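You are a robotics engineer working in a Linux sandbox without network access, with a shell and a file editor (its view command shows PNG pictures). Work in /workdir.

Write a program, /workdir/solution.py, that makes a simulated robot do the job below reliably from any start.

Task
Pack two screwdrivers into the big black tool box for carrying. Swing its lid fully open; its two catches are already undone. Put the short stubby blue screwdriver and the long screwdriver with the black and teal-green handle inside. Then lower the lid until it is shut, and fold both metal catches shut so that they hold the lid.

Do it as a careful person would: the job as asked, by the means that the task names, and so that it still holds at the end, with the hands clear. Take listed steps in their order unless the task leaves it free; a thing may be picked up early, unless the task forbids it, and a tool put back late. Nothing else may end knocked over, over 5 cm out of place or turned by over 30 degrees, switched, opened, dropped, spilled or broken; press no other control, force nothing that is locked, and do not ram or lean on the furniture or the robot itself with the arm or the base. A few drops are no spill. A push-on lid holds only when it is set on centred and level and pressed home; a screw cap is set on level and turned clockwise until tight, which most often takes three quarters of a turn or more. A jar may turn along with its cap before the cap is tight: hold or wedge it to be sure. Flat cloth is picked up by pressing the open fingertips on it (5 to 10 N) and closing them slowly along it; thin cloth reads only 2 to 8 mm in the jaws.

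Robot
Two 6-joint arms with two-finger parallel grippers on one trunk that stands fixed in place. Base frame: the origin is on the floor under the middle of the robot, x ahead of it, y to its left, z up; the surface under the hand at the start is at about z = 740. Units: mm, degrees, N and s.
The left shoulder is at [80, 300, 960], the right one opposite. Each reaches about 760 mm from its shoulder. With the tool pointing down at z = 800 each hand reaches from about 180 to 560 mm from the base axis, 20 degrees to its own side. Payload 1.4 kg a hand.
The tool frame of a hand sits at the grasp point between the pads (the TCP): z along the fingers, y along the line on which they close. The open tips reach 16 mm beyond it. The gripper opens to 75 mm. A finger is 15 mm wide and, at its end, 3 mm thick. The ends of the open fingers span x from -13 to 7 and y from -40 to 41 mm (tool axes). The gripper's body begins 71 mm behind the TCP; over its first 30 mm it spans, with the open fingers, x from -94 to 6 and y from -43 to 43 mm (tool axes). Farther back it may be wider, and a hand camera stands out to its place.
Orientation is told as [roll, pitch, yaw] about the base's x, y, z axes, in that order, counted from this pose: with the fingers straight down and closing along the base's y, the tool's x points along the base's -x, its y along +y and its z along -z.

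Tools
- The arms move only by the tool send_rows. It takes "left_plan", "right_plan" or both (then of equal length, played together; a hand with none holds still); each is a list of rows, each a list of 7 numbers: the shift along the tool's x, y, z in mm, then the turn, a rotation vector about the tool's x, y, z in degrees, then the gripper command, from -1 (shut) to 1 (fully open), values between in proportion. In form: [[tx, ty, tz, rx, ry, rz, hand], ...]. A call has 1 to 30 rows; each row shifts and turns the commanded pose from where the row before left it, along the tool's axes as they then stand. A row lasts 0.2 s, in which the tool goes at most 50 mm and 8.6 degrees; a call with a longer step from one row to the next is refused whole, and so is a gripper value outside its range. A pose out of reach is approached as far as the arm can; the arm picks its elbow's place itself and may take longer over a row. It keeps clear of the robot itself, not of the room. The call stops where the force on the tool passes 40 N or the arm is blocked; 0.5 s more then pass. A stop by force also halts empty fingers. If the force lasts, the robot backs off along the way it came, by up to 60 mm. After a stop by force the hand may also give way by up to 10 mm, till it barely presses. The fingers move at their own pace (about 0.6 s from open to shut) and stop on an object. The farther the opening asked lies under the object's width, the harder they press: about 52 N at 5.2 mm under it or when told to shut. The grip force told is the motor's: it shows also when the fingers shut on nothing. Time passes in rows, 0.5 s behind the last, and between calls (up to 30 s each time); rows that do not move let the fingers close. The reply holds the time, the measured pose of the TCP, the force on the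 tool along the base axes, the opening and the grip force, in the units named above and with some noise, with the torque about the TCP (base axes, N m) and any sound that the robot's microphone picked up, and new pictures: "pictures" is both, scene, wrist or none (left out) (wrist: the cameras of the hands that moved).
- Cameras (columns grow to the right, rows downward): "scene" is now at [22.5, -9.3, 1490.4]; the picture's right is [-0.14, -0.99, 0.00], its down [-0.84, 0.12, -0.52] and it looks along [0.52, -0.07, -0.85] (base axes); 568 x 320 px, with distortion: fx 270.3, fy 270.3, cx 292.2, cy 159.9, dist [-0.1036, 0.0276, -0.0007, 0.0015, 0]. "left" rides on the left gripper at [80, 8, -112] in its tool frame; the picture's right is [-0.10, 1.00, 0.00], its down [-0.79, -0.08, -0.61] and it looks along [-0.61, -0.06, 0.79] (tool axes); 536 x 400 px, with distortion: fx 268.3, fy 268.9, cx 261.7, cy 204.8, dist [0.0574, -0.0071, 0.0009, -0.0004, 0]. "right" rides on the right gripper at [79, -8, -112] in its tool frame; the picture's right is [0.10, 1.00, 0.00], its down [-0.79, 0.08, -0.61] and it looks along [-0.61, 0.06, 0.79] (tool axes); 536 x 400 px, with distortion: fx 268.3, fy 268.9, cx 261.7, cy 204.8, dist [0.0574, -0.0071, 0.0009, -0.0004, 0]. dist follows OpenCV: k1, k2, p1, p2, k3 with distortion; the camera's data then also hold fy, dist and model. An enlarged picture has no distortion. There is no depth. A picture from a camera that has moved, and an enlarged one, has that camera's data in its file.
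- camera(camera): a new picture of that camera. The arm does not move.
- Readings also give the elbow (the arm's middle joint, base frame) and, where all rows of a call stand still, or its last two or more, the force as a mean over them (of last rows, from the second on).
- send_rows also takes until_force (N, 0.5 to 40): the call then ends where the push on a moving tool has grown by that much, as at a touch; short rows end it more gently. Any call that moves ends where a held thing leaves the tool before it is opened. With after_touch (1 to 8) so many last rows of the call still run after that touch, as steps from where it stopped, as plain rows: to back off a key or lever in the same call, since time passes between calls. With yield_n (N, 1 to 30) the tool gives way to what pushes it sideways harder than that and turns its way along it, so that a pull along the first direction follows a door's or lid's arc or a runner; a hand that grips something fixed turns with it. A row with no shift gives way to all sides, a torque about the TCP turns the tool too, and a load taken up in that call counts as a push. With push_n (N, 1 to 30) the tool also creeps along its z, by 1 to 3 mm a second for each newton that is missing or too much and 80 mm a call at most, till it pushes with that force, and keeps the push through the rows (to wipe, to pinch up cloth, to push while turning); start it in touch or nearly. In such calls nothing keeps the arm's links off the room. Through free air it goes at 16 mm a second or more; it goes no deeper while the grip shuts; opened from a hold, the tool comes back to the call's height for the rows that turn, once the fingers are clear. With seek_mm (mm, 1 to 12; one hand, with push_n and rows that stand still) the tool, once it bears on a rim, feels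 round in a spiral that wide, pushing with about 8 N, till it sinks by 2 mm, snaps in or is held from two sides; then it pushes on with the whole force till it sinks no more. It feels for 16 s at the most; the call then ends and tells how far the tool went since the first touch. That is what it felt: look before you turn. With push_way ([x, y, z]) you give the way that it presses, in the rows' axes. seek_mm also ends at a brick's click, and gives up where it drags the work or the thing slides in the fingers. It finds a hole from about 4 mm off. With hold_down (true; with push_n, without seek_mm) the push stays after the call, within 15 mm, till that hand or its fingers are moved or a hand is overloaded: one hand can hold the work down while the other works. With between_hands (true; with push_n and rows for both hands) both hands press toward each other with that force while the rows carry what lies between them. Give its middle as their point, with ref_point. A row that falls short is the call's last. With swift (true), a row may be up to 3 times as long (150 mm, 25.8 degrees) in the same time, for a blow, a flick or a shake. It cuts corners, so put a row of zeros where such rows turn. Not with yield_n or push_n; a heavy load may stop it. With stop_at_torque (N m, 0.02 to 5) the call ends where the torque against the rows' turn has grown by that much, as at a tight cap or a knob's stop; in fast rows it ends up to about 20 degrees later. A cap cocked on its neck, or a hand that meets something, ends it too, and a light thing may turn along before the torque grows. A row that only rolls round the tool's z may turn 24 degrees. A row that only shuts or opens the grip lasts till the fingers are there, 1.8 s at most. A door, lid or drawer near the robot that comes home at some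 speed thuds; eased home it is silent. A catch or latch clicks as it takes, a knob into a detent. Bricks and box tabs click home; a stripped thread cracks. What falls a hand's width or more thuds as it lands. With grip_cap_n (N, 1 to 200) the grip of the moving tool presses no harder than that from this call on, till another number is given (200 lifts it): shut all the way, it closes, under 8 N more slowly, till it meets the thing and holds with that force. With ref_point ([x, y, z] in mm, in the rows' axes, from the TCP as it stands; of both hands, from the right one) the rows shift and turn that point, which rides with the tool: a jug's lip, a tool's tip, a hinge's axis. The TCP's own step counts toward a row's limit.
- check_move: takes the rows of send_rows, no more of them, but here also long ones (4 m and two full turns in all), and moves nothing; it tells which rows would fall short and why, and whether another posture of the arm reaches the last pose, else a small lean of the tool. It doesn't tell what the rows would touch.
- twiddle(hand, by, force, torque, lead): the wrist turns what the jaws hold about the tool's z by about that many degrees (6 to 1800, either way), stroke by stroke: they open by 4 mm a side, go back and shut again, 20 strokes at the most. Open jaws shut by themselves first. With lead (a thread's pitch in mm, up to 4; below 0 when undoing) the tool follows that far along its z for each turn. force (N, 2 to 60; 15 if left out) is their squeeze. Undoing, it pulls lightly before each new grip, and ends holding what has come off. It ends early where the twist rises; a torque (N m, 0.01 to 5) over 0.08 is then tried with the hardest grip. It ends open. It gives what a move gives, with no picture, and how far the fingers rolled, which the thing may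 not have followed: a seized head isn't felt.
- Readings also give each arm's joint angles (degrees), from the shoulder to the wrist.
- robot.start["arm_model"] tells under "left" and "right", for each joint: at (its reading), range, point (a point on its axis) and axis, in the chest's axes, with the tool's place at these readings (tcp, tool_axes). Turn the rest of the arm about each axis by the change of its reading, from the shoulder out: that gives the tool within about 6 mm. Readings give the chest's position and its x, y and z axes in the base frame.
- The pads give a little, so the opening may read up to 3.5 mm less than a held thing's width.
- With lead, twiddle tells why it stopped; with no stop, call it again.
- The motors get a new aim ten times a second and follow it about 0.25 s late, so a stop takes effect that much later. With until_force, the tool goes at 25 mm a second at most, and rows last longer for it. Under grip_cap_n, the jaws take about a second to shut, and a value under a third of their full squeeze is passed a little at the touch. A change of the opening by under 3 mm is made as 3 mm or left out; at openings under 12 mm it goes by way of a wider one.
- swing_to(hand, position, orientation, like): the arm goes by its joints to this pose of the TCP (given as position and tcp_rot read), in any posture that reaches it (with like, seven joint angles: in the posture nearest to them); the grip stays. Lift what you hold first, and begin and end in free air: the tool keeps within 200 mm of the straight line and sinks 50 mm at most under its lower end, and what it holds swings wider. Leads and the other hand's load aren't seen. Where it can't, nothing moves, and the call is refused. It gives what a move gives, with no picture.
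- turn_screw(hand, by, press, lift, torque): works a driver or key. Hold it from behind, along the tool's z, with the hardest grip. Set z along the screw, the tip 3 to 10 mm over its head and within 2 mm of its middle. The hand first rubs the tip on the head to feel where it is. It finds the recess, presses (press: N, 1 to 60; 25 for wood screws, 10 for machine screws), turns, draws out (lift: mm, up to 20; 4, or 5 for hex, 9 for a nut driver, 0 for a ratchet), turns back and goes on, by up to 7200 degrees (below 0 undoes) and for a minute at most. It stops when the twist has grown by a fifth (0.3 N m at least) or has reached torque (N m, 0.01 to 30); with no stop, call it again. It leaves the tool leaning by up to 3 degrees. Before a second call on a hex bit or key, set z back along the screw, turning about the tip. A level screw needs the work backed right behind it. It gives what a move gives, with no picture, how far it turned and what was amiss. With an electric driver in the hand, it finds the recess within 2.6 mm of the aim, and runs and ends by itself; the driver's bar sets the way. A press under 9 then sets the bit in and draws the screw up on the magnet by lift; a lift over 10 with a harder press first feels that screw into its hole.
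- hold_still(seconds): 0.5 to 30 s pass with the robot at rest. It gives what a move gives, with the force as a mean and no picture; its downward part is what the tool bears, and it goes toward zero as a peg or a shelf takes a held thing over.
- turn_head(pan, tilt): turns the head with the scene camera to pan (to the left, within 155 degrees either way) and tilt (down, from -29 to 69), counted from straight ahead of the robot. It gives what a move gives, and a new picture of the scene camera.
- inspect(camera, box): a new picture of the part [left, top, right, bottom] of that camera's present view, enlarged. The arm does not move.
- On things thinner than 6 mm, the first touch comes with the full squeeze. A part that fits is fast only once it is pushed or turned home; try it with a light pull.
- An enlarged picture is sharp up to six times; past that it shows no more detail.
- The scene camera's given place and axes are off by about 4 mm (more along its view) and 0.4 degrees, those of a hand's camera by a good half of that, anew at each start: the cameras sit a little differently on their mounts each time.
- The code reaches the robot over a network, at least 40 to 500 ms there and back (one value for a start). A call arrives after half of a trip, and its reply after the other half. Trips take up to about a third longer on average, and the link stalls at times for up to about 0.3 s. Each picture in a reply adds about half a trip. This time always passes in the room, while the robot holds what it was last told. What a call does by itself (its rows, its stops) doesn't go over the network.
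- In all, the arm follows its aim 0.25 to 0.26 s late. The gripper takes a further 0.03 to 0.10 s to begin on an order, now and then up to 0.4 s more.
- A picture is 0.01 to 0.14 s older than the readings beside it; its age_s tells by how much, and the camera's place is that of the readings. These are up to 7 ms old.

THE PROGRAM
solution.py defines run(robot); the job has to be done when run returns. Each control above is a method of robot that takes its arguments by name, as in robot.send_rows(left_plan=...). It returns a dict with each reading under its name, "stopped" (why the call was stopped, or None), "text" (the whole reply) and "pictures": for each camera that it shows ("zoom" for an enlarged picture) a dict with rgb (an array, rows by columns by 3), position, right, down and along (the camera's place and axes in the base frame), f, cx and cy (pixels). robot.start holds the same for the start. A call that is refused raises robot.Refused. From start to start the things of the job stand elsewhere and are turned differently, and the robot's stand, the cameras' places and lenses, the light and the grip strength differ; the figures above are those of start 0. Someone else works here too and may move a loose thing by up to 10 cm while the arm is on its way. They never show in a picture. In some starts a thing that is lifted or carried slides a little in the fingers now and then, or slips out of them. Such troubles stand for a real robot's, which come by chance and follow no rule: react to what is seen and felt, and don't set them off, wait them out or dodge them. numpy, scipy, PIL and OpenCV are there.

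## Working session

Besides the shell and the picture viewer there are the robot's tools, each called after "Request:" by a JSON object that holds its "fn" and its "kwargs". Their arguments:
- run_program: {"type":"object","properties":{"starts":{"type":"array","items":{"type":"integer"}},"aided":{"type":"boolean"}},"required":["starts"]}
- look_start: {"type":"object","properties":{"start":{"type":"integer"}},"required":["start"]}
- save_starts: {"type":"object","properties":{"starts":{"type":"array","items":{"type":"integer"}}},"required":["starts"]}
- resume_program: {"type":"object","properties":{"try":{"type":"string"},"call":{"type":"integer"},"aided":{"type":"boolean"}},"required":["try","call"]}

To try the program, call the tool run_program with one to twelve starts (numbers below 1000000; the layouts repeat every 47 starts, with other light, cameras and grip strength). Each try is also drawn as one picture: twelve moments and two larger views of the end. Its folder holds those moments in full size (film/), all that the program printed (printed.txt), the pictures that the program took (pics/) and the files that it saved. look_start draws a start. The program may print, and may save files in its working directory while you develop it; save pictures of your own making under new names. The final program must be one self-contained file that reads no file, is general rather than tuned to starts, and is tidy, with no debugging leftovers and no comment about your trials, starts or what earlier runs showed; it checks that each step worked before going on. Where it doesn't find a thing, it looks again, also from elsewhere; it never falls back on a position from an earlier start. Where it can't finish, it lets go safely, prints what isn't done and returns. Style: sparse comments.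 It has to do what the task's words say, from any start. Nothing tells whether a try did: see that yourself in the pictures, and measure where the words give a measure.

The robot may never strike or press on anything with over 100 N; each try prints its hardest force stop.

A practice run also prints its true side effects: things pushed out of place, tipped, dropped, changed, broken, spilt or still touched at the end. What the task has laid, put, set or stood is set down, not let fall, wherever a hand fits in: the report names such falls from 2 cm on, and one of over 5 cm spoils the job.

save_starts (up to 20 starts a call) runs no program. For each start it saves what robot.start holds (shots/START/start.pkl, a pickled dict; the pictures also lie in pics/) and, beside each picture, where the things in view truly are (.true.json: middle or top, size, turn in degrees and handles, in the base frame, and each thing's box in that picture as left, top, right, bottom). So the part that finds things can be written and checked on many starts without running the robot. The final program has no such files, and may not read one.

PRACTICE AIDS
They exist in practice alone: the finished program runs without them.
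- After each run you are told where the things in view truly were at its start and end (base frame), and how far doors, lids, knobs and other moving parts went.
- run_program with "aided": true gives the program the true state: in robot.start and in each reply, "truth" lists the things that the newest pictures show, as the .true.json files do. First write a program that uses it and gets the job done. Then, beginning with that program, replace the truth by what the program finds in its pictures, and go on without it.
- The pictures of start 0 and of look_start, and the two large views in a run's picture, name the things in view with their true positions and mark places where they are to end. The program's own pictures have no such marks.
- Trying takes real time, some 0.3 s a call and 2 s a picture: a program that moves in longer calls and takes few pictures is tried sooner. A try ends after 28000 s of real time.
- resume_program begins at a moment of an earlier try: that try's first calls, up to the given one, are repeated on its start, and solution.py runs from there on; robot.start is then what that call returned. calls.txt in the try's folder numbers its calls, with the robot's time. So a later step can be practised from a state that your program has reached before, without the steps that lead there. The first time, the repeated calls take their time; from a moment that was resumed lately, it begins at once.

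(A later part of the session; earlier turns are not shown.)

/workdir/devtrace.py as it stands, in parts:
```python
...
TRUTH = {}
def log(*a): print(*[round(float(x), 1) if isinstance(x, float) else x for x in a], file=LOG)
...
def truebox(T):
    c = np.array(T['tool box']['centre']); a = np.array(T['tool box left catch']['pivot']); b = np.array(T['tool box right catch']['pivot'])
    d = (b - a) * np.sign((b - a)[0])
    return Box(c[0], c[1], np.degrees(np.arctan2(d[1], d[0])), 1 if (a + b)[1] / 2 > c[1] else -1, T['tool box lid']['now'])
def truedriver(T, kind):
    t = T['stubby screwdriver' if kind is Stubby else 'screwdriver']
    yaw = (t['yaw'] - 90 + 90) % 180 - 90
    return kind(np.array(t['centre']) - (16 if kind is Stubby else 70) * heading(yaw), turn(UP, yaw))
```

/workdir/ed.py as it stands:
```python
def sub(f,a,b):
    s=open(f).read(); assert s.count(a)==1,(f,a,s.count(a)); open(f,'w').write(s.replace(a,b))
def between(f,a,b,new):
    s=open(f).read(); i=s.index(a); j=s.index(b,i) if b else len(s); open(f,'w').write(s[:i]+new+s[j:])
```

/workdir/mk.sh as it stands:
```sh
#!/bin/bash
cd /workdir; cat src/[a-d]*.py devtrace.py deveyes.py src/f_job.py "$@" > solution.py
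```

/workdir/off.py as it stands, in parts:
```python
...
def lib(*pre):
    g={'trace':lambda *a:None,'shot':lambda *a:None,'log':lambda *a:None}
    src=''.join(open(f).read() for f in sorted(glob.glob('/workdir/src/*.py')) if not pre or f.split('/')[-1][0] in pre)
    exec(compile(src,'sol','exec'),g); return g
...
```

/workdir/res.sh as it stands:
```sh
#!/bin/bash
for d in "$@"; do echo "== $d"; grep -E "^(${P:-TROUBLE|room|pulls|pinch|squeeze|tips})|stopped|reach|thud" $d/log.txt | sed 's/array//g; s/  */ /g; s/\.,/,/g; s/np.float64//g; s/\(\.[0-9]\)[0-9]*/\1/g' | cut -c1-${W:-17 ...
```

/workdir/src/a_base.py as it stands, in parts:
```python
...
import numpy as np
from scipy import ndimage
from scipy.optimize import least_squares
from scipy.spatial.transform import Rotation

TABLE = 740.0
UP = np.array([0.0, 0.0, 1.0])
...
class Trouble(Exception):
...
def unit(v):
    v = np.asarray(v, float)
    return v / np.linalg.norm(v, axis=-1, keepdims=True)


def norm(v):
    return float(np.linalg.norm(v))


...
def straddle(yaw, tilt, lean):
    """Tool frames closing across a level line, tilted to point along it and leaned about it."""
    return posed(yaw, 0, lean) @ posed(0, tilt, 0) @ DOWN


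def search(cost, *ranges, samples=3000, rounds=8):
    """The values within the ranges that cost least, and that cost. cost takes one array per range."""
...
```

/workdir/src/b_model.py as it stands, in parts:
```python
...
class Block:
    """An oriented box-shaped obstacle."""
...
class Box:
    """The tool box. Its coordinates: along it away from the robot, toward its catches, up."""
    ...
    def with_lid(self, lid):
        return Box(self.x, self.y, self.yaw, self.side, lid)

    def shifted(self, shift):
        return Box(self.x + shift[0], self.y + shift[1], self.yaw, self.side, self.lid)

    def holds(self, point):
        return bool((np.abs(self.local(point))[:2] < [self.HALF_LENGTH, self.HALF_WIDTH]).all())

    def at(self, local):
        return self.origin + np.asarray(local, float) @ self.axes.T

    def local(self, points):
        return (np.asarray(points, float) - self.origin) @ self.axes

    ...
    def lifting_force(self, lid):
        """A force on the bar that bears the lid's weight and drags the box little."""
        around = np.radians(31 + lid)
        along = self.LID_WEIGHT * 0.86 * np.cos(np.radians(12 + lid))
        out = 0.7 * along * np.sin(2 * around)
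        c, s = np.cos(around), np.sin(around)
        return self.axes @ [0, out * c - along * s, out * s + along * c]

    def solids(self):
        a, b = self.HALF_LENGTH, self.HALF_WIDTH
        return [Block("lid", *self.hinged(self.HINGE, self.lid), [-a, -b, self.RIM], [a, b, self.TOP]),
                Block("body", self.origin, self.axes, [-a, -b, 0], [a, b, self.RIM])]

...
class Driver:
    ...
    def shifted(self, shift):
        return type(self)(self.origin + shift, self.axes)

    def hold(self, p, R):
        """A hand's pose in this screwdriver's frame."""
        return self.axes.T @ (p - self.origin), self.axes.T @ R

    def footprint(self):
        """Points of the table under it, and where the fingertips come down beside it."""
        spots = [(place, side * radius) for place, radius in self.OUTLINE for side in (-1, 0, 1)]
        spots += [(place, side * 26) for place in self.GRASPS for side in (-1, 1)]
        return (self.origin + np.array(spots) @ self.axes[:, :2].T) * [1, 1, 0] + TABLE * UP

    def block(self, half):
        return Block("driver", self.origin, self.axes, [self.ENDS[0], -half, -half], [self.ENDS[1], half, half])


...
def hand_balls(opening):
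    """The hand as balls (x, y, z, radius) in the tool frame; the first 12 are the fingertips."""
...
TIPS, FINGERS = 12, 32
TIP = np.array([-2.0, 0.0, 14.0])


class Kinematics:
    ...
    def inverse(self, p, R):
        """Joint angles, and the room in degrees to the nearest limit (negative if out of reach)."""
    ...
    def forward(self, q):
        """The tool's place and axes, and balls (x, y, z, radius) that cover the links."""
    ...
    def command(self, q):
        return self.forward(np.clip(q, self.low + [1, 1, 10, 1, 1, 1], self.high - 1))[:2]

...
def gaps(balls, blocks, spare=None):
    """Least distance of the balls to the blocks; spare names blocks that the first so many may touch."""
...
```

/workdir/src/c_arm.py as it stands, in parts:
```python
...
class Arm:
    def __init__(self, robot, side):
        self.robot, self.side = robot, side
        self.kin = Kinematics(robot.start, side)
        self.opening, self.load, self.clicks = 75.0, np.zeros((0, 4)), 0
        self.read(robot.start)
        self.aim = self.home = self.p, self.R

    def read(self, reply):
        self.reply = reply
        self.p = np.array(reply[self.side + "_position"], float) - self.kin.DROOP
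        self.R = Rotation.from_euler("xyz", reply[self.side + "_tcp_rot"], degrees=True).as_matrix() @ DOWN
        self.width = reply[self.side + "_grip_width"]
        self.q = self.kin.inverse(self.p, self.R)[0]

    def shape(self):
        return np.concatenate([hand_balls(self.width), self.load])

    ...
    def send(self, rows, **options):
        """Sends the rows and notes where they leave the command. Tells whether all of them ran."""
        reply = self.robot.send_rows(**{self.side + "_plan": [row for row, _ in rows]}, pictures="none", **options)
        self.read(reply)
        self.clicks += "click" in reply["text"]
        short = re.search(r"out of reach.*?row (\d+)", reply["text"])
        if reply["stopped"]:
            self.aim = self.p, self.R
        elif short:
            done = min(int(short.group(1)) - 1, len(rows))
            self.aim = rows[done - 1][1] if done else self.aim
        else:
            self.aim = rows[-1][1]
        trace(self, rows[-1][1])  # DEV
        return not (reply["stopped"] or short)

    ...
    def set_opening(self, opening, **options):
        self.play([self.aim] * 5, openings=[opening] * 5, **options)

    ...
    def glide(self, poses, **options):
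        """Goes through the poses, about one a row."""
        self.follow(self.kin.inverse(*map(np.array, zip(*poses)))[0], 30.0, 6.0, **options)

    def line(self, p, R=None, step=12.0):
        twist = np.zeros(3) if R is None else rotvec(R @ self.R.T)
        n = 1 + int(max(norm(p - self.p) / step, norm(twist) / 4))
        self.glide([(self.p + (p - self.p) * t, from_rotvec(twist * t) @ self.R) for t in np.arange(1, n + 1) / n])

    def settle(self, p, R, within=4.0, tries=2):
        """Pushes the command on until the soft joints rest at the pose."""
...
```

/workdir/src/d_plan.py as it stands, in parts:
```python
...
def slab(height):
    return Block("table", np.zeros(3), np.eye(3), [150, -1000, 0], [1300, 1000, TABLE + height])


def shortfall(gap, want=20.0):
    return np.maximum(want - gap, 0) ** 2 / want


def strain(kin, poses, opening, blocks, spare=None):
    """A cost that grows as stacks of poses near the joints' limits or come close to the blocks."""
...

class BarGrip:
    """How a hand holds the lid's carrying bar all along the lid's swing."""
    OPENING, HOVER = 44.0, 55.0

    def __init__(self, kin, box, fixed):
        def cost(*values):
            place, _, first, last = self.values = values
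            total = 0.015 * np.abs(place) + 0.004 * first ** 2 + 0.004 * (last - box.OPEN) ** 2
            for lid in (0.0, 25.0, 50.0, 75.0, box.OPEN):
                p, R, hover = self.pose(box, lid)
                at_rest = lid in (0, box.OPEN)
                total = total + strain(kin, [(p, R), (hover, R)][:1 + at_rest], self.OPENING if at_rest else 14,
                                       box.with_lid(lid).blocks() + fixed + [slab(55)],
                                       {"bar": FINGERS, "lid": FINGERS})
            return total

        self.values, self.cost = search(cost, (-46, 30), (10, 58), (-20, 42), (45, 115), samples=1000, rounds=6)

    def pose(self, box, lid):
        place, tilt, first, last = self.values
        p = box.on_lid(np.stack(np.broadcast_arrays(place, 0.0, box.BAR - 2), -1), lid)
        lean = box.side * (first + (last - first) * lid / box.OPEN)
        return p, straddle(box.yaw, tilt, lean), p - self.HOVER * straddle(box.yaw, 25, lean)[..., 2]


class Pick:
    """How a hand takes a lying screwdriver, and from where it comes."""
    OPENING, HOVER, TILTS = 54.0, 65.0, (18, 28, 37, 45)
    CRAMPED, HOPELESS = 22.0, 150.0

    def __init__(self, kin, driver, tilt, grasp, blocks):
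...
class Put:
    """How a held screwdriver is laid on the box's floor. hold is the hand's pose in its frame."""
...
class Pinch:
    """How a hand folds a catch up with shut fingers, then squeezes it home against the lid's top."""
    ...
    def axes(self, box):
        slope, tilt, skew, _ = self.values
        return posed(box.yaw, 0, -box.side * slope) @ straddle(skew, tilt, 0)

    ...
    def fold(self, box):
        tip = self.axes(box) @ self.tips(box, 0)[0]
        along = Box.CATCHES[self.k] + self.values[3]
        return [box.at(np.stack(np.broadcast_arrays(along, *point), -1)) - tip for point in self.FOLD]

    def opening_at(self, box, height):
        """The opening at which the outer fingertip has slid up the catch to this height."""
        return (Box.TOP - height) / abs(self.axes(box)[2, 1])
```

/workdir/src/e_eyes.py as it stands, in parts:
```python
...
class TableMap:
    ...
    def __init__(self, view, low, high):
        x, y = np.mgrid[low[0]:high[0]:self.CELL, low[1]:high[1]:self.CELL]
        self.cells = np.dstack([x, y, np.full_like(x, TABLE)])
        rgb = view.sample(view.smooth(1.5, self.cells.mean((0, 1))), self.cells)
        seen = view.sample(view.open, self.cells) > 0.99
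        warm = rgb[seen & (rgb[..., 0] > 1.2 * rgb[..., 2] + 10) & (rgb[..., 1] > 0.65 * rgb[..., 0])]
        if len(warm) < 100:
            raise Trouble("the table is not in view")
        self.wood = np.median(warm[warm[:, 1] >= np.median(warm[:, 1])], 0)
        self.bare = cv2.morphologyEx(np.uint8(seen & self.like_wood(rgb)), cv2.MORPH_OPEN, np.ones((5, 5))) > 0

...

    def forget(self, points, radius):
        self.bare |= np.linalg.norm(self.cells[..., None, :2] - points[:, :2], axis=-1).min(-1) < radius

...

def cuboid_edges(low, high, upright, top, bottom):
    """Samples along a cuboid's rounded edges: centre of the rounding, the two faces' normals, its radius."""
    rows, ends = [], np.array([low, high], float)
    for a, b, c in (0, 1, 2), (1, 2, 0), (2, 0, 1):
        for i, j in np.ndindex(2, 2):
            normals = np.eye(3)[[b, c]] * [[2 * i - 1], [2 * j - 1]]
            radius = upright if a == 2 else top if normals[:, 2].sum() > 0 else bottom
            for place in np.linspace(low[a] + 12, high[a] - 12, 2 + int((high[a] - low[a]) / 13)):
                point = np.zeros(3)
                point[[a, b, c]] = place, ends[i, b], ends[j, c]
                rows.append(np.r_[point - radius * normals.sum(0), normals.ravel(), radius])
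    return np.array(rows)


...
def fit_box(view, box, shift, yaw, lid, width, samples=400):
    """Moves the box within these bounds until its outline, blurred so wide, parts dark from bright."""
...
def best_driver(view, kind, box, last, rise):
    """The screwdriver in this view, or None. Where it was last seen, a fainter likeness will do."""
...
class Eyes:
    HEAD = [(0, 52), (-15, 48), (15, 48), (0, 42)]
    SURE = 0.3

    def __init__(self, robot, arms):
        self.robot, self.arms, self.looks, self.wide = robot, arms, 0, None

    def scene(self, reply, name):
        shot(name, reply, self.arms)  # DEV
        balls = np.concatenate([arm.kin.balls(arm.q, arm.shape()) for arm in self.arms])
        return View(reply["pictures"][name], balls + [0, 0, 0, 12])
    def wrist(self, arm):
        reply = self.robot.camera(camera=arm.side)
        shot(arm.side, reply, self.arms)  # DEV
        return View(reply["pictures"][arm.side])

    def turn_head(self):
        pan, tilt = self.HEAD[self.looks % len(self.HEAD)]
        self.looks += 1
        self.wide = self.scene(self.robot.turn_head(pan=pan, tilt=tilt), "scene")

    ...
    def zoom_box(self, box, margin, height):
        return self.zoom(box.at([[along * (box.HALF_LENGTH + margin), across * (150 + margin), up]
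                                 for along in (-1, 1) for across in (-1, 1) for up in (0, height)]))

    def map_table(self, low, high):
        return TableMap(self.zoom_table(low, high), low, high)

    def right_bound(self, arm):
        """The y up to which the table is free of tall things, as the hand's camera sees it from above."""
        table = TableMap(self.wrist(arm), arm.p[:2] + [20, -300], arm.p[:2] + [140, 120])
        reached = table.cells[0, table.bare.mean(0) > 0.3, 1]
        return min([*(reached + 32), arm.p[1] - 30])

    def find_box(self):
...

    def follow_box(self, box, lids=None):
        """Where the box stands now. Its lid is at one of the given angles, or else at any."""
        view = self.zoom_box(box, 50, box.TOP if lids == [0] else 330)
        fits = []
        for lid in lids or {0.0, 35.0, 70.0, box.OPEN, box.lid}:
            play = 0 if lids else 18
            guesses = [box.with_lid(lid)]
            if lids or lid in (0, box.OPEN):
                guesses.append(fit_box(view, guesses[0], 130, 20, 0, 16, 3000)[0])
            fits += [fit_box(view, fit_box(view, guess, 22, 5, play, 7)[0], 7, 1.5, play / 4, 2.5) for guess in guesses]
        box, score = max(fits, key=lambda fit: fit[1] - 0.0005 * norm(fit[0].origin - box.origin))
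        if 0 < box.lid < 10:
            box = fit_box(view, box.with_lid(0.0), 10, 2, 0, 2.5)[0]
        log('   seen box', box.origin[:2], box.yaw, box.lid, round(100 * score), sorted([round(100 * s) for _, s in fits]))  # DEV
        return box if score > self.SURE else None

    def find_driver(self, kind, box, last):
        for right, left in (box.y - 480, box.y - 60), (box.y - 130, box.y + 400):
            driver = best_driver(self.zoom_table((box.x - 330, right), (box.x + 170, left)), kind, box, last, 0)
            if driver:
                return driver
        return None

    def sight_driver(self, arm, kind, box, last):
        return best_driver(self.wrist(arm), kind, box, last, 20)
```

```bash
cd /workdir; cat ed.py; cp -r src src_bak1; cat > edit1.py <<'EOF'
from ed import *
A,B,C,D,E,F=['src/'+n for n in ('a_base.py','b_model.py','c_arm.py','d_plan.py','e_eyes.py','f_job.py')]
sub(A,"from scipy import ndimage\nfrom scipy.optimize import least_squares\n","")
sub(B,"TIP = np.array([-2.0, 0.0, 14.0])\n","")
sub(C,"self.aim = self.home = self.p, self.R","self.aim = self.p, self.R")
sub(B,'''    def footprint(self):
        """Points of the table under it, and where the fingertips come down beside it."""
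        spots = [(place, side * radius) for place, radius in self.OUTLINE for side in (-1, 0, 1)]
        spots += [(place, side * 26) for place in self.GRASPS for side in (-1, 1)]
        return (self.origin + np.array(spots) @ self.axes[:, :2].T) * [1, 1, 0] + TABLE * UP
''','''    def beads(self):
        """Its shape as a close row of balls."""
        place, radius = np.array(self.OUTLINE, float).T
        along = np.arange(place[0], place[-1] + 4, 8)
        return np.c_[self.origin + along[:, None] * self.axes[:, 0], np.interp(along, place, radius)]

    def footprint(self):
        """Balls that cover it, and the fingertips that come down beside it."""
        tips = self.origin + np.array([(self.GRASPS[-1], side * 22) for side in (-1, 1)]) @ self.axes[:, :2].T
        return np.r_[self.beads(), np.c_[tips, [6, 6]]]
''')
sub(E,'''        self.cells = np.dstack([x, y, np.full_like(x, TABLE)])
''','''        self.cells, self.eye = np.dstack([x, y, np.full_like(x, TABLE)]), view.position
''')
between(E,"    def forget(self, points, radius):","def cuboid_edges",'''    def forget(self, balls, margin):
        """Counts as bare what these balls hide."""
        rays = unit(self.cells - self.eye)
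        for ball in balls:
            self.bare |= np.linalg.norm(np.cross(rays, ball[:3] - self.eye), axis=-1) < ball[3] + margin

    def is_bare(self, balls, margin):
        taken = self.cells[~self.bare][:, None, :2]
        return bool((np.linalg.norm(taken - balls[:, :2], axis=-1) > balls[:, 3] + margin).all())


''')
sub(E,"SURE = 0.3","SURE = 0.2")
between(E,"    def follow_box(self, box, lids=None):","    def find_driver",'''    def follow_box(self, box, lids):
        """Where the box stands now, its lid shut or near one of the other angles given; None if it isn't seen."""
        view = self.zoom_box(box, 50, 330 if any(lids) else box.TOP)
        fits = []
        for lid in lids:
            play = 18 if lid else 0
            for guess in box.with_lid(lid), fit_box(view, box.with_lid(lid), 130, 20, 0, 16, 3000)[0]:
                fits.append(fit_box(view, fit_box(view, guess, 22, 5, play, 7)[0], 7, 1.5, play / 4, 2.5))
        box, score = max(fits, key=lambda fit: fit[1] - 0.0005 * norm(fit[0].origin - box.origin))
        log('   seen box', box.origin[:2], box.yaw, box.lid, round(100 * score), [round(100 * s) for _, s in fits], boxerr(box))  # DEV
        return box if score > self.SURE else None

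''')
sub(E,'''        return best_driver(self.wrist(arm), kind, box, last, 20)''','''        view = self.wrist(arm)
        view.position -= arm.kin.DROOP
        return best_driver(view, kind, box, last, 20)''')
sub(D,'''class BarGrip:
''','''class Rest:
    """Where a hand waits, clear of the lid's swing."""

    def __init__(self, kin, box, wall):
        blocks = [block for lid in (0.0, 55.0, box.OPEN) for block in box.with_lid(lid).blocks()]

        def cost(*values):
            x, out, tilt = self.values = values
            q, room = kin.inverse(*self.pose(kin))
            balls = kin.balls(q, hand_balls(75))
            return (shortfall(room, 15) + shortfall(gaps(balls, blocks), 70) + shortfall(gaps(balls, [wall]), 30)
                    + 0.01 * np.abs(x - 300) + 0.02 * np.abs(out - 20) + 0.01 * np.abs(tilt - 10))

        self.values, self.cost = search(cost, (210, 340), (-70, 110), (-15, 20), samples=300, rounds=4)

    def pose(self, kin):
        x, out, tilt = self.values
        y = kin.base[1] + np.sign(kin.base[1]) * out
        return np.stack(np.broadcast_arrays(x, y, TABLE + 210), -1), straddle(0, tilt, 0)


class Lookout:
    """From where a hand's camera has a clear view of a spot."""
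    CAMERA = np.array([80.0, 0.0, -112.0])

    def __init__(self, kin, spot, blocks):
        def cost(*values):
            yaw, tilt, lean, distance = self.values = values
            p, R = self.pose(spot)
            sight = spot + np.linspace(0.1, 1, 20)[:, None, None] * (p + R @ self.CAMERA - spot)
            clear = np.min([block.distance(sight) for block in blocks], (0, 1))
            return (strain(kin, [(p, R)], 75, blocks + [slab(70)]) + shortfall(clear, 30)
                    + 0.002 * ((tilt - 20) ** 2 + lean ** 2) + 0.0005 * yaw ** 2 + 0.001 * (distance - 160) ** 2)

        self.values, self.cost = search(cost, (-50, 70), (0, 55), (-35, 35), (130, 230), samples=500, rounds=5)

    def pose(self, spot):
        yaw, tilt, lean, distance = self.values
        R = straddle(yaw, tilt, lean)
        return spot - np.asarray(distance)[..., None] * R[..., 2], R


class BarGrip:
''')
sub(D,'''        return p, straddle(box.yaw, tilt, lean), p - self.HOVER * straddle(box.yaw, 25, lean)[..., 2]
''','''        return p, straddle(box.yaw, tilt, lean), p - self.HOVER * straddle(box.yaw, 25, lean)[..., 2]

    def widest(self, box):
        """How far the jaws can stand open at the bar without a fingertip meeting the lid."""
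        p, R, _ = self.pose(box, box.lid)
        return next((opening for opening in (62.0, 56.0, 50.0)
                     if box.solids()[0].distance(p + hand_balls(opening)[:TIPS, :3] @ R.T).min() > 2), self.OPENING)
''')
open('mk.sh','w').write('''#!/bin/bash
cd /workdir; cat src/[a-d]*.py devtrace.py src/e_eyes.py src/f_job.py "$@" > solution.py
''')
open('devtrace.py','a').write('''
def boxerr(box):
    if 'tool box left catch' not in TRUTH: return ''
    t = truebox(TRUTH); return f"ERR {box.origin[:2] - t.origin[:2]} {box.yaw - t.yaw:.1f} {box.lid - t.lid:.1f}"
def drivererr(d):
    if not d or 'stubby screwdriver' not in TRUTH: return d and f"{d.origin} {d.yaw:.0f}"
    t = truedriver(TRUTH, type(d)); return f"{d.origin} {d.yaw:.0f} ERR {d.origin - t.origin} {d.yaw - t.yaw:.1f}"
''')
EOF
python edit1.py && cat > src/f_job.py <<'EOF'


# ---------------------------------------------------------------- the job

NO_LOAD = np.zeros((0, 4))


class Job:
    BAR_AIMS = (0, 14, -14, 26, -26)

    def __init__(self, robot):
        self.robot = robot
        self.left, self.right = Arm(robot, "left"), Arm(robot, "right")
        self.eyes = Eyes(robot, (self.left, self.right))
        self.box = self.wall = self.front_arm = self.back_arm = None
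        self.touched_at, self.drift = None, np.zeros(3)
        self.grip, self.bar_misses, self.bar_offsets = None, 0, {}
        self.drivers, self.held, self.astray = {}, None, set()
        self.catches, self.bearable = [Box.CATCH_OPEN] * 2, Pinch.STRAINED

    # ------------------------------------------------------------ looking and getting about

    def survey(self):
        if self.wall is None:
            bound = self.eyes.right_bound(self.right)
            self.wall = Block("wall", np.zeros(3), np.eye(3), [230, -1000, 0], [1300, bound, 1130])
            log('bound', bound)  # DEV
        self.box = self.eyes.find_box()
        self.front_arm, self.back_arm = (self.left, self.right)[::self.box.side]
        for kind in Stubby, Long:
            self.locate(kind)

    def note_box(self, box):
        """Takes the box's new place, and sums up how far the robot itself has shifted it."""
        if self.touched_at is not None:
            self.drift, self.touched_at = self.drift + box.origin - self.touched_at, None
        self.box = box
        return box

    def look_at_box(self, *lids):
        seen = self.eyes.follow_box(self.box, lids or (0.0, Box.OPEN))
        if not seen:
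            self.eyes.turn_head()
            seen = self.eyes.follow_box(self.box, (0.0, 35.0, 70.0, Box.OPEN))
        if not seen:
            self.withdraw()
            raise Trouble("the box cannot be made out")
        return self.note_box(seen)

    def confirm_box(self, planned):
        box = self.look_at_box(planned.lid)
        if norm(box.origin - planned.origin) > 18 or abs(box.yaw - planned.yaw) > 5 or abs(box.lid - planned.lid) > 9:
            raise Trouble("the box has been moved")
        return box

    def look_for(self, kind, spot):
        lookout = Lookout(self.right.kin, spot, self.box.blocks(self.catches) + [self.wall])
        log('lookout', spot, lookout.cost, lookout.values)  # DEV
        if lookout.cost < 40:
            with suppress(Trouble):
                self.travel(self.right, *lookout.pose(spot))
                return self.eyes.sight_driver(self.right, kind, self.box, self.drivers.get(kind))
        return None

    def locate(self, kind):
        """Finds a screwdriver with the head's camera, or else with the hand's from a row of places."""
        last = self.drivers.get(kind)
        driver = self.eyes.find_driver(kind, self.box, last)
        if not driver:
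            self.withdraw()
            driver = self.eyes.find_driver(kind, self.look_at_box(), last)
        spots = [last.origin] if last else []
        spots += [self.box.at([along, 0, 20]) for along in (-110, 40) if self.box.lid > 90]
        spots += [self.box.at([along, side * aside, 15]) for aside in (-190, -320) for along in (-60, -220, 80)
                  for side in [self.box.side]]
        for spot in spots:
            driver = driver or self.look_for(kind, spot)
        if not driver:
            raise Trouble(f"the {kind.NAME} is nowhere to be seen")
        log('located', kind.NAME, drivererr(driver))  # DEV
        self.drivers[kind] = driver
        self.astray.discard(kind)
        return driver

    def travel(self, arm, p, R):
        other = self.left if arm is self.right else self.right
        balls = other.kin.balls(other.q, other.shape())[:-6]
        hand = Block("hand", np.zeros(3), np.eye(3), (balls[:, :3] - balls[:, 3:]).min(0),
                     (balls[:, :3] + balls[:, 3:]).max(0))
        arm.travel(p, R, self.box.blocks(self.catches) + [self.wall, slab(60), hand])
        arm.settle(p, R)

    def park(self, arm):
        p, R = Rest(arm.kin, self.box, self.wall).pose(arm.kin)
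        if norm(p - arm.p) > 30:
            self.travel(arm, p, R)

    def withdraw(self):
        for arm in self.left, self.right:
            self.park(arm)

    # ------------------------------------------------------------ lid

    def take_bar(self, farthest):
        arm, planned = self.back_arm, self.box
        self.empty_hand()
        self.park(self.front_arm)
        self.grip = grip = BarGrip(arm.kin, farthest, [self.wall])
        log('grip', grip.cost, grip.values, grip.widest(planned))  # DEV
        arm.set_opening(grip.widest(planned), grip_cap_n=200)
        _, R, hover = grip.pose(planned, planned.lid)
        aim = self.bar_offsets.get(planned.lid > 50, 0.0) + self.BAR_AIMS[self.bar_misses % len(self.BAR_AIMS)]
        aside = aim * planned.side * R[:, 1]
        self.travel(arm, hover + aside, R)
        box = self.confirm_box(planned)
        p, R, hover = grip.pose(box, box.lid)
        self.eyes.wrist(arm)  # DEV
        self.touched_at = box.origin
        arm.line(p + aside + 0.5 * (hover - p), R)
        arm.line(p + aside, R, 6)
        arm.settle(p + aside, R, 6, 1)
        arm.set_opening(0, grip_cap_n=12)
        self.bar_misses = 0 if self.holds_bar() else self.bar_misses + 1
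        if self.bar_misses:
            self.leave_bar()
            raise Trouble("the hand missed the lid's bar")

    def holds_bar(self):
        return 9 < self.back_arm.width < 22

    def leave_bar(self):
        arm = self.back_arm
        arm.play([(arm.p, arm.R)], step=3)
        p, R, hover = self.grip.pose(self.box, self.box.lid)
        if self.holds_bar():
            self.bar_offsets[self.box.lid > 50] = np.clip(self.box.side * R[:, 1] @ (arm.p - p), -25, 25)
            log('bar offsets', self.bar_offsets, arm.p - p)  # DEV
        arm.set_opening(self.grip.OPENING - 8, grip_cap_n=200)
        arm.line(arm.p + 1.2 * (hover - p))

    def sweep(self, goal):
        """Leads the held bar along its arc, a little beyond the goal and slowly at the end."""
        arm, box = self.back_arm, self.box
        offset = arm.p - self.grip.pose(box, box.lid)[0]
        log('offset', offset)  # DEV
        way, span = np.sign(goal - box.lid), abs(goal - box.lid)
        angles = goal + way * np.r_[np.arange(-span, -12, 1.2), np.arange(-min(span, 12), 4, 0.6)]
        poses = [(p + offset, R) for p, R, _ in (self.grip.pose(box, lid) for lid in angles)]
        reached, self.touched_at = 0, box.origin
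        for _ in range(3):
            with suppress(Trouble):
                arm.glide(poses[reached:], forces=[box.lifting_force(lid) for lid in angles[reached:]])
                reached = -1
                break
            reached = int(np.argmin([norm(p - arm.p) for p, _ in poses]))
            if not self.holds_bar():
                break
        self.box = box.with_lid(np.clip(angles[reached], 0, box.OPEN))

    def swing_lid(self, goal):
        if abs(self.look_at_box().lid - goal) < 4:
            return
        self.take_bar(self.box)
        for _ in range(3):
            self.sweep(goal)
            seen = self.box.lid > 50 and self.holds_bar() and self.eyes.follow_box(self.box, (self.box.lid,))
            if not seen or abs(self.note_box(seen).lid - goal) < 4:
                break
        self.leave_bar()
        if abs(self.look_at_box().lid - goal) > 4:
            raise Trouble(f"the lid stands at {self.box.lid:.0f} degrees")

    def open_lid(self):
        for kind in self.drivers:
            self.make_room(kind)
        self.swing_lid(Box.OPEN)

    def slide_box(self, shift):
        """Draws the shut box by its bar along the table."""
        self.take_bar(max(self.box, self.box.shifted(shift), key=lambda box: box.x))
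        arm, steps = self.back_arm, np.linspace(0, 1, 2 + int(norm(shift) / 5))
        try:
            arm.glide([(arm.p + t * shift, arm.R) for t in steps], forces=[5.5 * unit(shift)] * len(steps))
            self.box = self.box.shifted(shift)
        finally:
            self.leave_bar()
        self.park(arm)
        self.look_at_box(0.0)

    # ------------------------------------------------------------ screwdrivers

    def around(self, box, kind):
        """What stands in the way of handling this screwdriver."""
        return box.blocks() + [self.wall] + [d.block(8) for other, d in self.drivers.items() if other is not kind]

    def picks(self, driver, box):
        blocks = self.around(box, type(driver))
        picks = [Pick(self.right.kin, driver, tilt, grasp, blocks) for tilt in Pick.TILTS for grasp in driver.GRASPS]
        return sorted(picks, key=lambda pick: pick.cost)

    def plan_put(self, driver, p, R):
        return Put(self.right.kin, self.box, type(driver), driver.hold(p, R), self.around(self.box, type(driver)))

    def plan_transfer(self, driver):
        best, least = None, np.inf
        for pick in self.picks(driver, self.box):
            if pick.cost < least:
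                cost = pick.cost + self.plan_put(driver, *pick.pose(driver)[:2]).cost
                best, least = (pick, cost) if cost < least else (best, least)
        return best

    def make_room(self, kind):
        """Lays a screwdriver a little aside if the open lid would bar the way to it."""
        self.empty_hand()
        driver = self.locate(kind) if kind in self.astray else self.drivers[kind]
        opened = self.box.with_lid(Box.OPEN)
        cramped = self.picks(driver, opened)[0].cost
        if self.box.holds(driver.origin) or cramped < Pick.CRAMPED:
            return
        self.withdraw()
        table = self.eyes.map_table(driver.origin[:2] - 200, driver.origin[:2] + 260)
        table.forget(driver.beads(), 12)
        shifts = [np.array([x, y, 0.0]) for x in range(-90, 31, 30) for y in range(-90, 91, 15)]
        free = [shift for shift in shifts if table.is_bare(driver.shifted(shift).footprint(), 6)]
        costs = [self.picks(driver.shifted(shift), opened)[0].cost + 0.05 * norm(shift) for shift in free]
        log('room', cramped, len(free), min(costs + [1e3]), free[int(np.argmin(costs))] if free else None)  # DEV
        if not free or min(costs) > 0.7 * cramped:
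            return
        self.swing_lid(0.0)
        self.take(kind, lambda driver: self.picks(driver, self.box)[0])
        self.lay_aside(free[int(np.argmin(costs))])
        self.park(self.right)
        self.locate(kind)

    def take(self, kind, choose):
        """Picks a screwdriver off the table. Keeps its pose as the jaws shut, with the hand's."""
        arm, driver = self.right, self.drivers[kind]
        pick = choose(driver)
        log('pick', kind.NAME, pick.cost, pick.tilt, pick.grasp, pick.values)  # DEV
        if pick.cost > Pick.HOPELESS:
            self.astray.add(kind)
            raise Trouble(f"the hand cannot get at the {kind.NAME}")
        self.park(self.left)
        arm.set_opening(Pick.OPENING, grip_cap_n=200)
        _, R, hover = pick.pose(driver)
        self.travel(arm, hover, R)
        seen = self.eyes.sight_driver(arm, kind, self.box, driver)
        log('sighted', drivererr(seen))  # DEV
        if not seen:
            self.astray.add(kind)
            raise Trouble(f"the {kind.NAME} is not where it was")
        self.drivers[kind] = seen
        if norm((seen.origin - driver.origin)[:2]) > 28 or seen.axes[:, 0] @ driver.axes[:, 0] < 0.97:
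            raise Trouble(f"the {kind.NAME} has been moved")
        p, R, hover = pick.pose(seen)
        near = p + 0.4 * (hover - p)
        arm.line(near, R)
        arm.settle(near, R, 3)
        self.astray.add(kind)
        arm.line(p - 8 * UP, R, 5)
        arm.set_opening(0)
        log('grasp miss', arm.p - p)  # DEV
        self.held = seen, arm.p, arm.R
        arm.load = kind.balls(arm.R.T @ (seen.origin - arm.p), arm.R.T @ seen.axes) + [0, 0, 0, 6]
        if not self.holding():
            arm.set_opening(Pick.OPENING)
        arm.line(hover + 10 * UP, R)
        self.eyes.wrist(arm)  # DEV
        self.check_hold(kind)

    def holding(self):
        if self.right.opening > 0 or not 20 < self.right.width < 42:
            self.held, self.right.load = None, NO_LOAD
        return self.held is not None

    def check_hold(self, kind):
        if not self.holding():
            raise Trouble(f"the {kind.NAME} is not in the hand")

    def set_down(self, driver, p, R, hover):
        """Lowers the held screwdriver to the pose that it has as driver, and lets go."""
        arm, kind = self.right, type(driver)
        arm.line(p + 35 * unit(hover - p), R)
        arm.line(p - 10 * UP, R, 5)
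        log('put miss', arm.p - p)  # DEV
        self.check_hold(kind)
        if arm.p[2] > p[2] + 16:
            arm.line(hover, R)
            raise Trouble(f"the {kind.NAME} does not get down to the ground")
        arm.set_opening(Put.OPENING)
        self.drivers[kind], self.held, arm.load = driver, None, NO_LOAD
        arm.line(hover, R)

    def lay_aside(self, shift):
        driver, p, R = self.held
        hover = p + shift + 70 * unit(UP - R[:, 2])
        self.travel(self.right, hover, R)
        self.set_down(driver.shifted(shift), p + shift, R, hover)

    def empty_hand(self):
        if self.holding():
            self.lay_aside(np.zeros(3))

    def pack(self, kind):
        if self.look_at_box().lid < 90 or not self.holding():
            self.make_room(kind)
            if self.box.holds(self.drivers[kind].origin):
                return
            self.swing_lid(Box.OPEN)
            self.take(kind, self.plan_transfer)
        planned = self.look_at_box(Box.OPEN)
        put = self.plan_put(*self.held)
        log('put', put.cost, put.values)  # DEV
        _, R, hover, _ = put.pose(planned)
        self.travel(self.right, hover, R)
        self.check_hold(kind)
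        box = self.confirm_box(planned)
        self.eyes.wrist(self.right)  # DEV
        p, R, hover, laid = put.pose(box)
        self.touched_at = box.origin
        self.set_down(kind(*laid), p, R, hover)
        seen = self.look_for(kind, laid[0]) or self.eyes.find_driver(kind, box, None)
        log('packed', drivererr(seen), box.local(laid[0]), seen and box.local(seen.origin))  # DEV
        if seen and not box.holds(seen.origin):
            raise Trouble(f"the {kind.NAME} is not in the box")
        self.astray.discard(kind)

    # ------------------------------------------------------------ catches

    def plan_pinch(self, box, k):
        catches = [4.0 if i == k else angle for i, angle in enumerate(self.catches)]
        return Pinch(self.front_arm.kin, box, k, box.blocks(catches) + [self.wall, slab(45)])

    def draw_near(self, k):
        """Slides the box toward the robot as far as it takes to bring a catch within reach."""
        box, costs = self.box, {0: self.plan_pinch(self.box, k).cost}
        if costs[0] < self.bearable:
            return
        self.withdraw()
        end = box.at([-box.HALF_LENGTH, 0, 0])[:2]
        table = self.eyes.map_table(end - 160, end + [30, 160])
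        for pull in range(20, 121, 20):
            strip = box.at([[-box.HALF_LENGTH - pull, across, 0] for across in range(-90, 91, 15)])
            if pull > 40 and not table.is_bare(np.c_[strip, np.full(len(strip), 8)], 0):
                break
            costs[pull] = self.plan_pinch(box.shifted(-pull * box.along), k).cost
            if costs[pull] < self.bearable / 2:
                break
        log('pulls', costs)  # DEV
        if min(costs, key=costs.get):
            self.slide_box(-min(costs, key=costs.get) * box.along)

    def fold_catch(self, k):
        arm = self.front_arm
        self.park(self.back_arm)
        self.look_at_box(0.0)
        self.draw_near(k)
        pinch = self.plan_pinch(self.box, k)
        log('pinch', k, pinch.cost, pinch.values)  # DEV
        arm.set_opening(0, grip_cap_n=200)
        planned, R, clicks = self.box, pinch.axes(self.box), arm.clicks
        self.travel(arm, pinch.fold(planned)[0], R)
        box = self.confirm_box(planned)
        self.eyes.wrist(arm)  # DEV
        self.touched_at = box.origin
        way = [arm.p] + pinch.fold(box)
        arm.glide([(a + t * (b - a), R) for a, b in zip(way, way[1:]) for t in (0.33, 0.67, 1)])
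        for lead, height in Pinch.EFFORTS:
            if arm.clicks > clicks:
                break
            self.squeeze(pinch, lead, height)
        if arm.clicks == clicks:
            self.bearable = Pinch.EASY
            raise Trouble("the catch does not click")
        self.catches[k] = 0.0

    def squeeze(self, pinch, lead, height):
        """Leans on the lid so that the fingertips grip, and shuts the jaws over its edge."""
        arm, box = self.front_arm, self.box
        p, R, hover = pinch.pose(box)
        arm.line(hover, R)
        arm.set_opening(pinch.OPENING)
        arm.settle(hover, R)
        arm.line(p - 15 * UP, R, 6)
        log('tips', [box.local(arm.p + arm.R @ t).round() for t in pinch.tips(box, 75)])  # DEV
        self.eyes.wrist(arm)  # DEV
        on_lid, on_catch = pinch.tips(box, pinch.OPENING - 20)
        give = arm.kin.give(arm.q, on_lid, -UP) + arm.kin.give(arm.q, on_catch, -0.42 * box.front)
        force = min(lead / norm(arm.kin.forward(arm.q + give)[0] - arm.p), 22.0)
        shares = [0.4, 0.6, 0.8] + [1] * 8 + [0.7, 0.4, 0.1]
        openings = np.interp(range(len(shares)), [3, 8], [pinch.OPENING, pinch.opening_at(box, height) - 2])
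        arm.play([arm.kin.command(arm.q + share * force * give) for share in shares], 49, 8.5, list(openings))
        log('squeeze', lead, height, force, arm.clicks)  # DEV
        arm.line(hover, R)

    def restore_box(self):
        self.withdraw()
        self.look_at_box(0.0)
        log('drift', self.drift)  # DEV
        if norm(self.drift) > 28:
            self.slide_box(-self.drift)
            if norm(self.drift) > 32:
                raise Trouble("the box is not back in its place")

    # ------------------------------------------------------------ all in all

    def persist(self, step, attempts=8):
        for _ in range(attempts):
            try:
                step()
                return True
            except (Trouble, self.robot.Refused) as trouble:
                print(f"Hitch: {trouble}.")
                log('TROUBLE', trouble)  # DEV
        return False

    def let_go(self):
        if self.box is not None:
            self.persist(self.empty_hand, 2)
            self.persist(self.withdraw, 2)


def run(robot):
    job = Job(robot)
    steps = [("finding the box and the screwdrivers", job.survey),
             ("opening the lid", job.open_lid),
             ("packing the stubby screwdriver", lambda: job.pack(Stubby)),
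             ("packing the long screwdriver", lambda: job.pack(Long)),
             ("shutting the lid", lambda: job.swing_lid(0.0)),
             ("folding the near catch", lambda: job.fold_catch(0)),
             ("folding the far catch", lambda: job.fold_catch(1)),
             ("leaving the box in its place", job.restore_box),
             ("drawing the hands back", job.withdraw)]
    for i, (_, step) in enumerate(steps):
        if not job.persist(step):
            job.let_go()
            print("Not done: " + "; ".join(name for name, _ in steps[i:]) + ".")
            return
    print("Both screwdrivers are in the box, its lid is shut and both catches have clicked.")
EOF
python - <<'EOF'
import sys; sys.path.insert(0,'/workdir')
from ed import *
sub('/workdir/src/f_job.py','''        spots += [self.box.at([along, side * aside, 15]) for aside in (-190, -320) for along in (-60, -220, 80)
                  for side in [self.box.side]]
''','''        spots += [self.box.origin + [x, y, 15] for y in (-190, -320) for x in (-60, -220, 80)]
''')
EOF
./mk.sh; python -m pyflakes solution.py 2>/dev/null | head; python -c "import ast;ast.parse(open('solution.py').read())"; cat off.py; cat res.sh lg.sh
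```

```text
def sub(f,a,b):
    s=open(f).read(); assert s.count(a)==1,(f,a,s.count(a)); open(f,'w').write(s.replace(a,b))
def between(f,a,b,new):
    s=open(f).read(); i=s.index(a); j=s.index(b,i) if b else len(s); open(f,'w').write(s[:i]+new+s[j:])
import pickle,json,numpy as np,glob
def lib(*pre):
    g={'trace':lambda *a:None,'shot':lambda *a:None,'log':lambda *a:None}
    src=''.join(open(f).read() for f in sorted(glob.glob('/workdir/src/*.py')) if not pre or f.split('/')[-1][0] in pre)
    exec(compile(src,'sol','exec'),g); return g
from dbg import truth
def layout(i,g):
    import os
    if not os.path.exists(f'/workdir/shots/{i}'): i%=47
    T=truth(i); s=pickle.load(open(f'/workdir/shots/{i}/start.pkl','rb'))
    c=np.array(T['tool box']['centre']);a=np.array(T['tool box left catch']['pivot']);b=np.array(T['tool box right catch']['pivot'])
    d=b-a
    if d[0]<0:d=-d
    yaw=np.degrees(np.arctan2(d[1],d[0]));side=1 if (a+b)[1]/2>c[1] else -1
    box=g['Box'](c[0],c[1],yaw,side)
    st=np.array(T['stubby screwdriver']['centre']);lo=np.array(T['screwdriver']['centre'])
    comp=g['Block']('computer',np.array([st[0]-131,st[1]-396,740]),g['turn']([0,0,1],-5.),[-192,-145,0],[192,145,364])
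    return s,box,st,lo,comp
def records(path):
    f=open(path,'rb');out=[]
    while True:
        try: out.append(pickle.load(f))
        except EOFError: return out
#!/bin/bash
for d in "$@"; do echo "== $d"; grep -E "^(${P:-TROUBLE|room|pulls|pinch|squeeze|tips})|stopped|reach|thud" $d/log.txt | sed 's/array//g; s/  */ /g; s/\.,/,/g; s/np.float64//g; s/\(\.[0-9]\)[0-9]*/\1/g' | cut -c1-${W:-170}; done
#!/bin/bash
# compact view of a log
cut -c1-${2:-210} $1/log.txt | sed 's/ 60.0 60.0//; s/\.0,/,/g; s/\.0\]/]/g; s/  */ /g'
```

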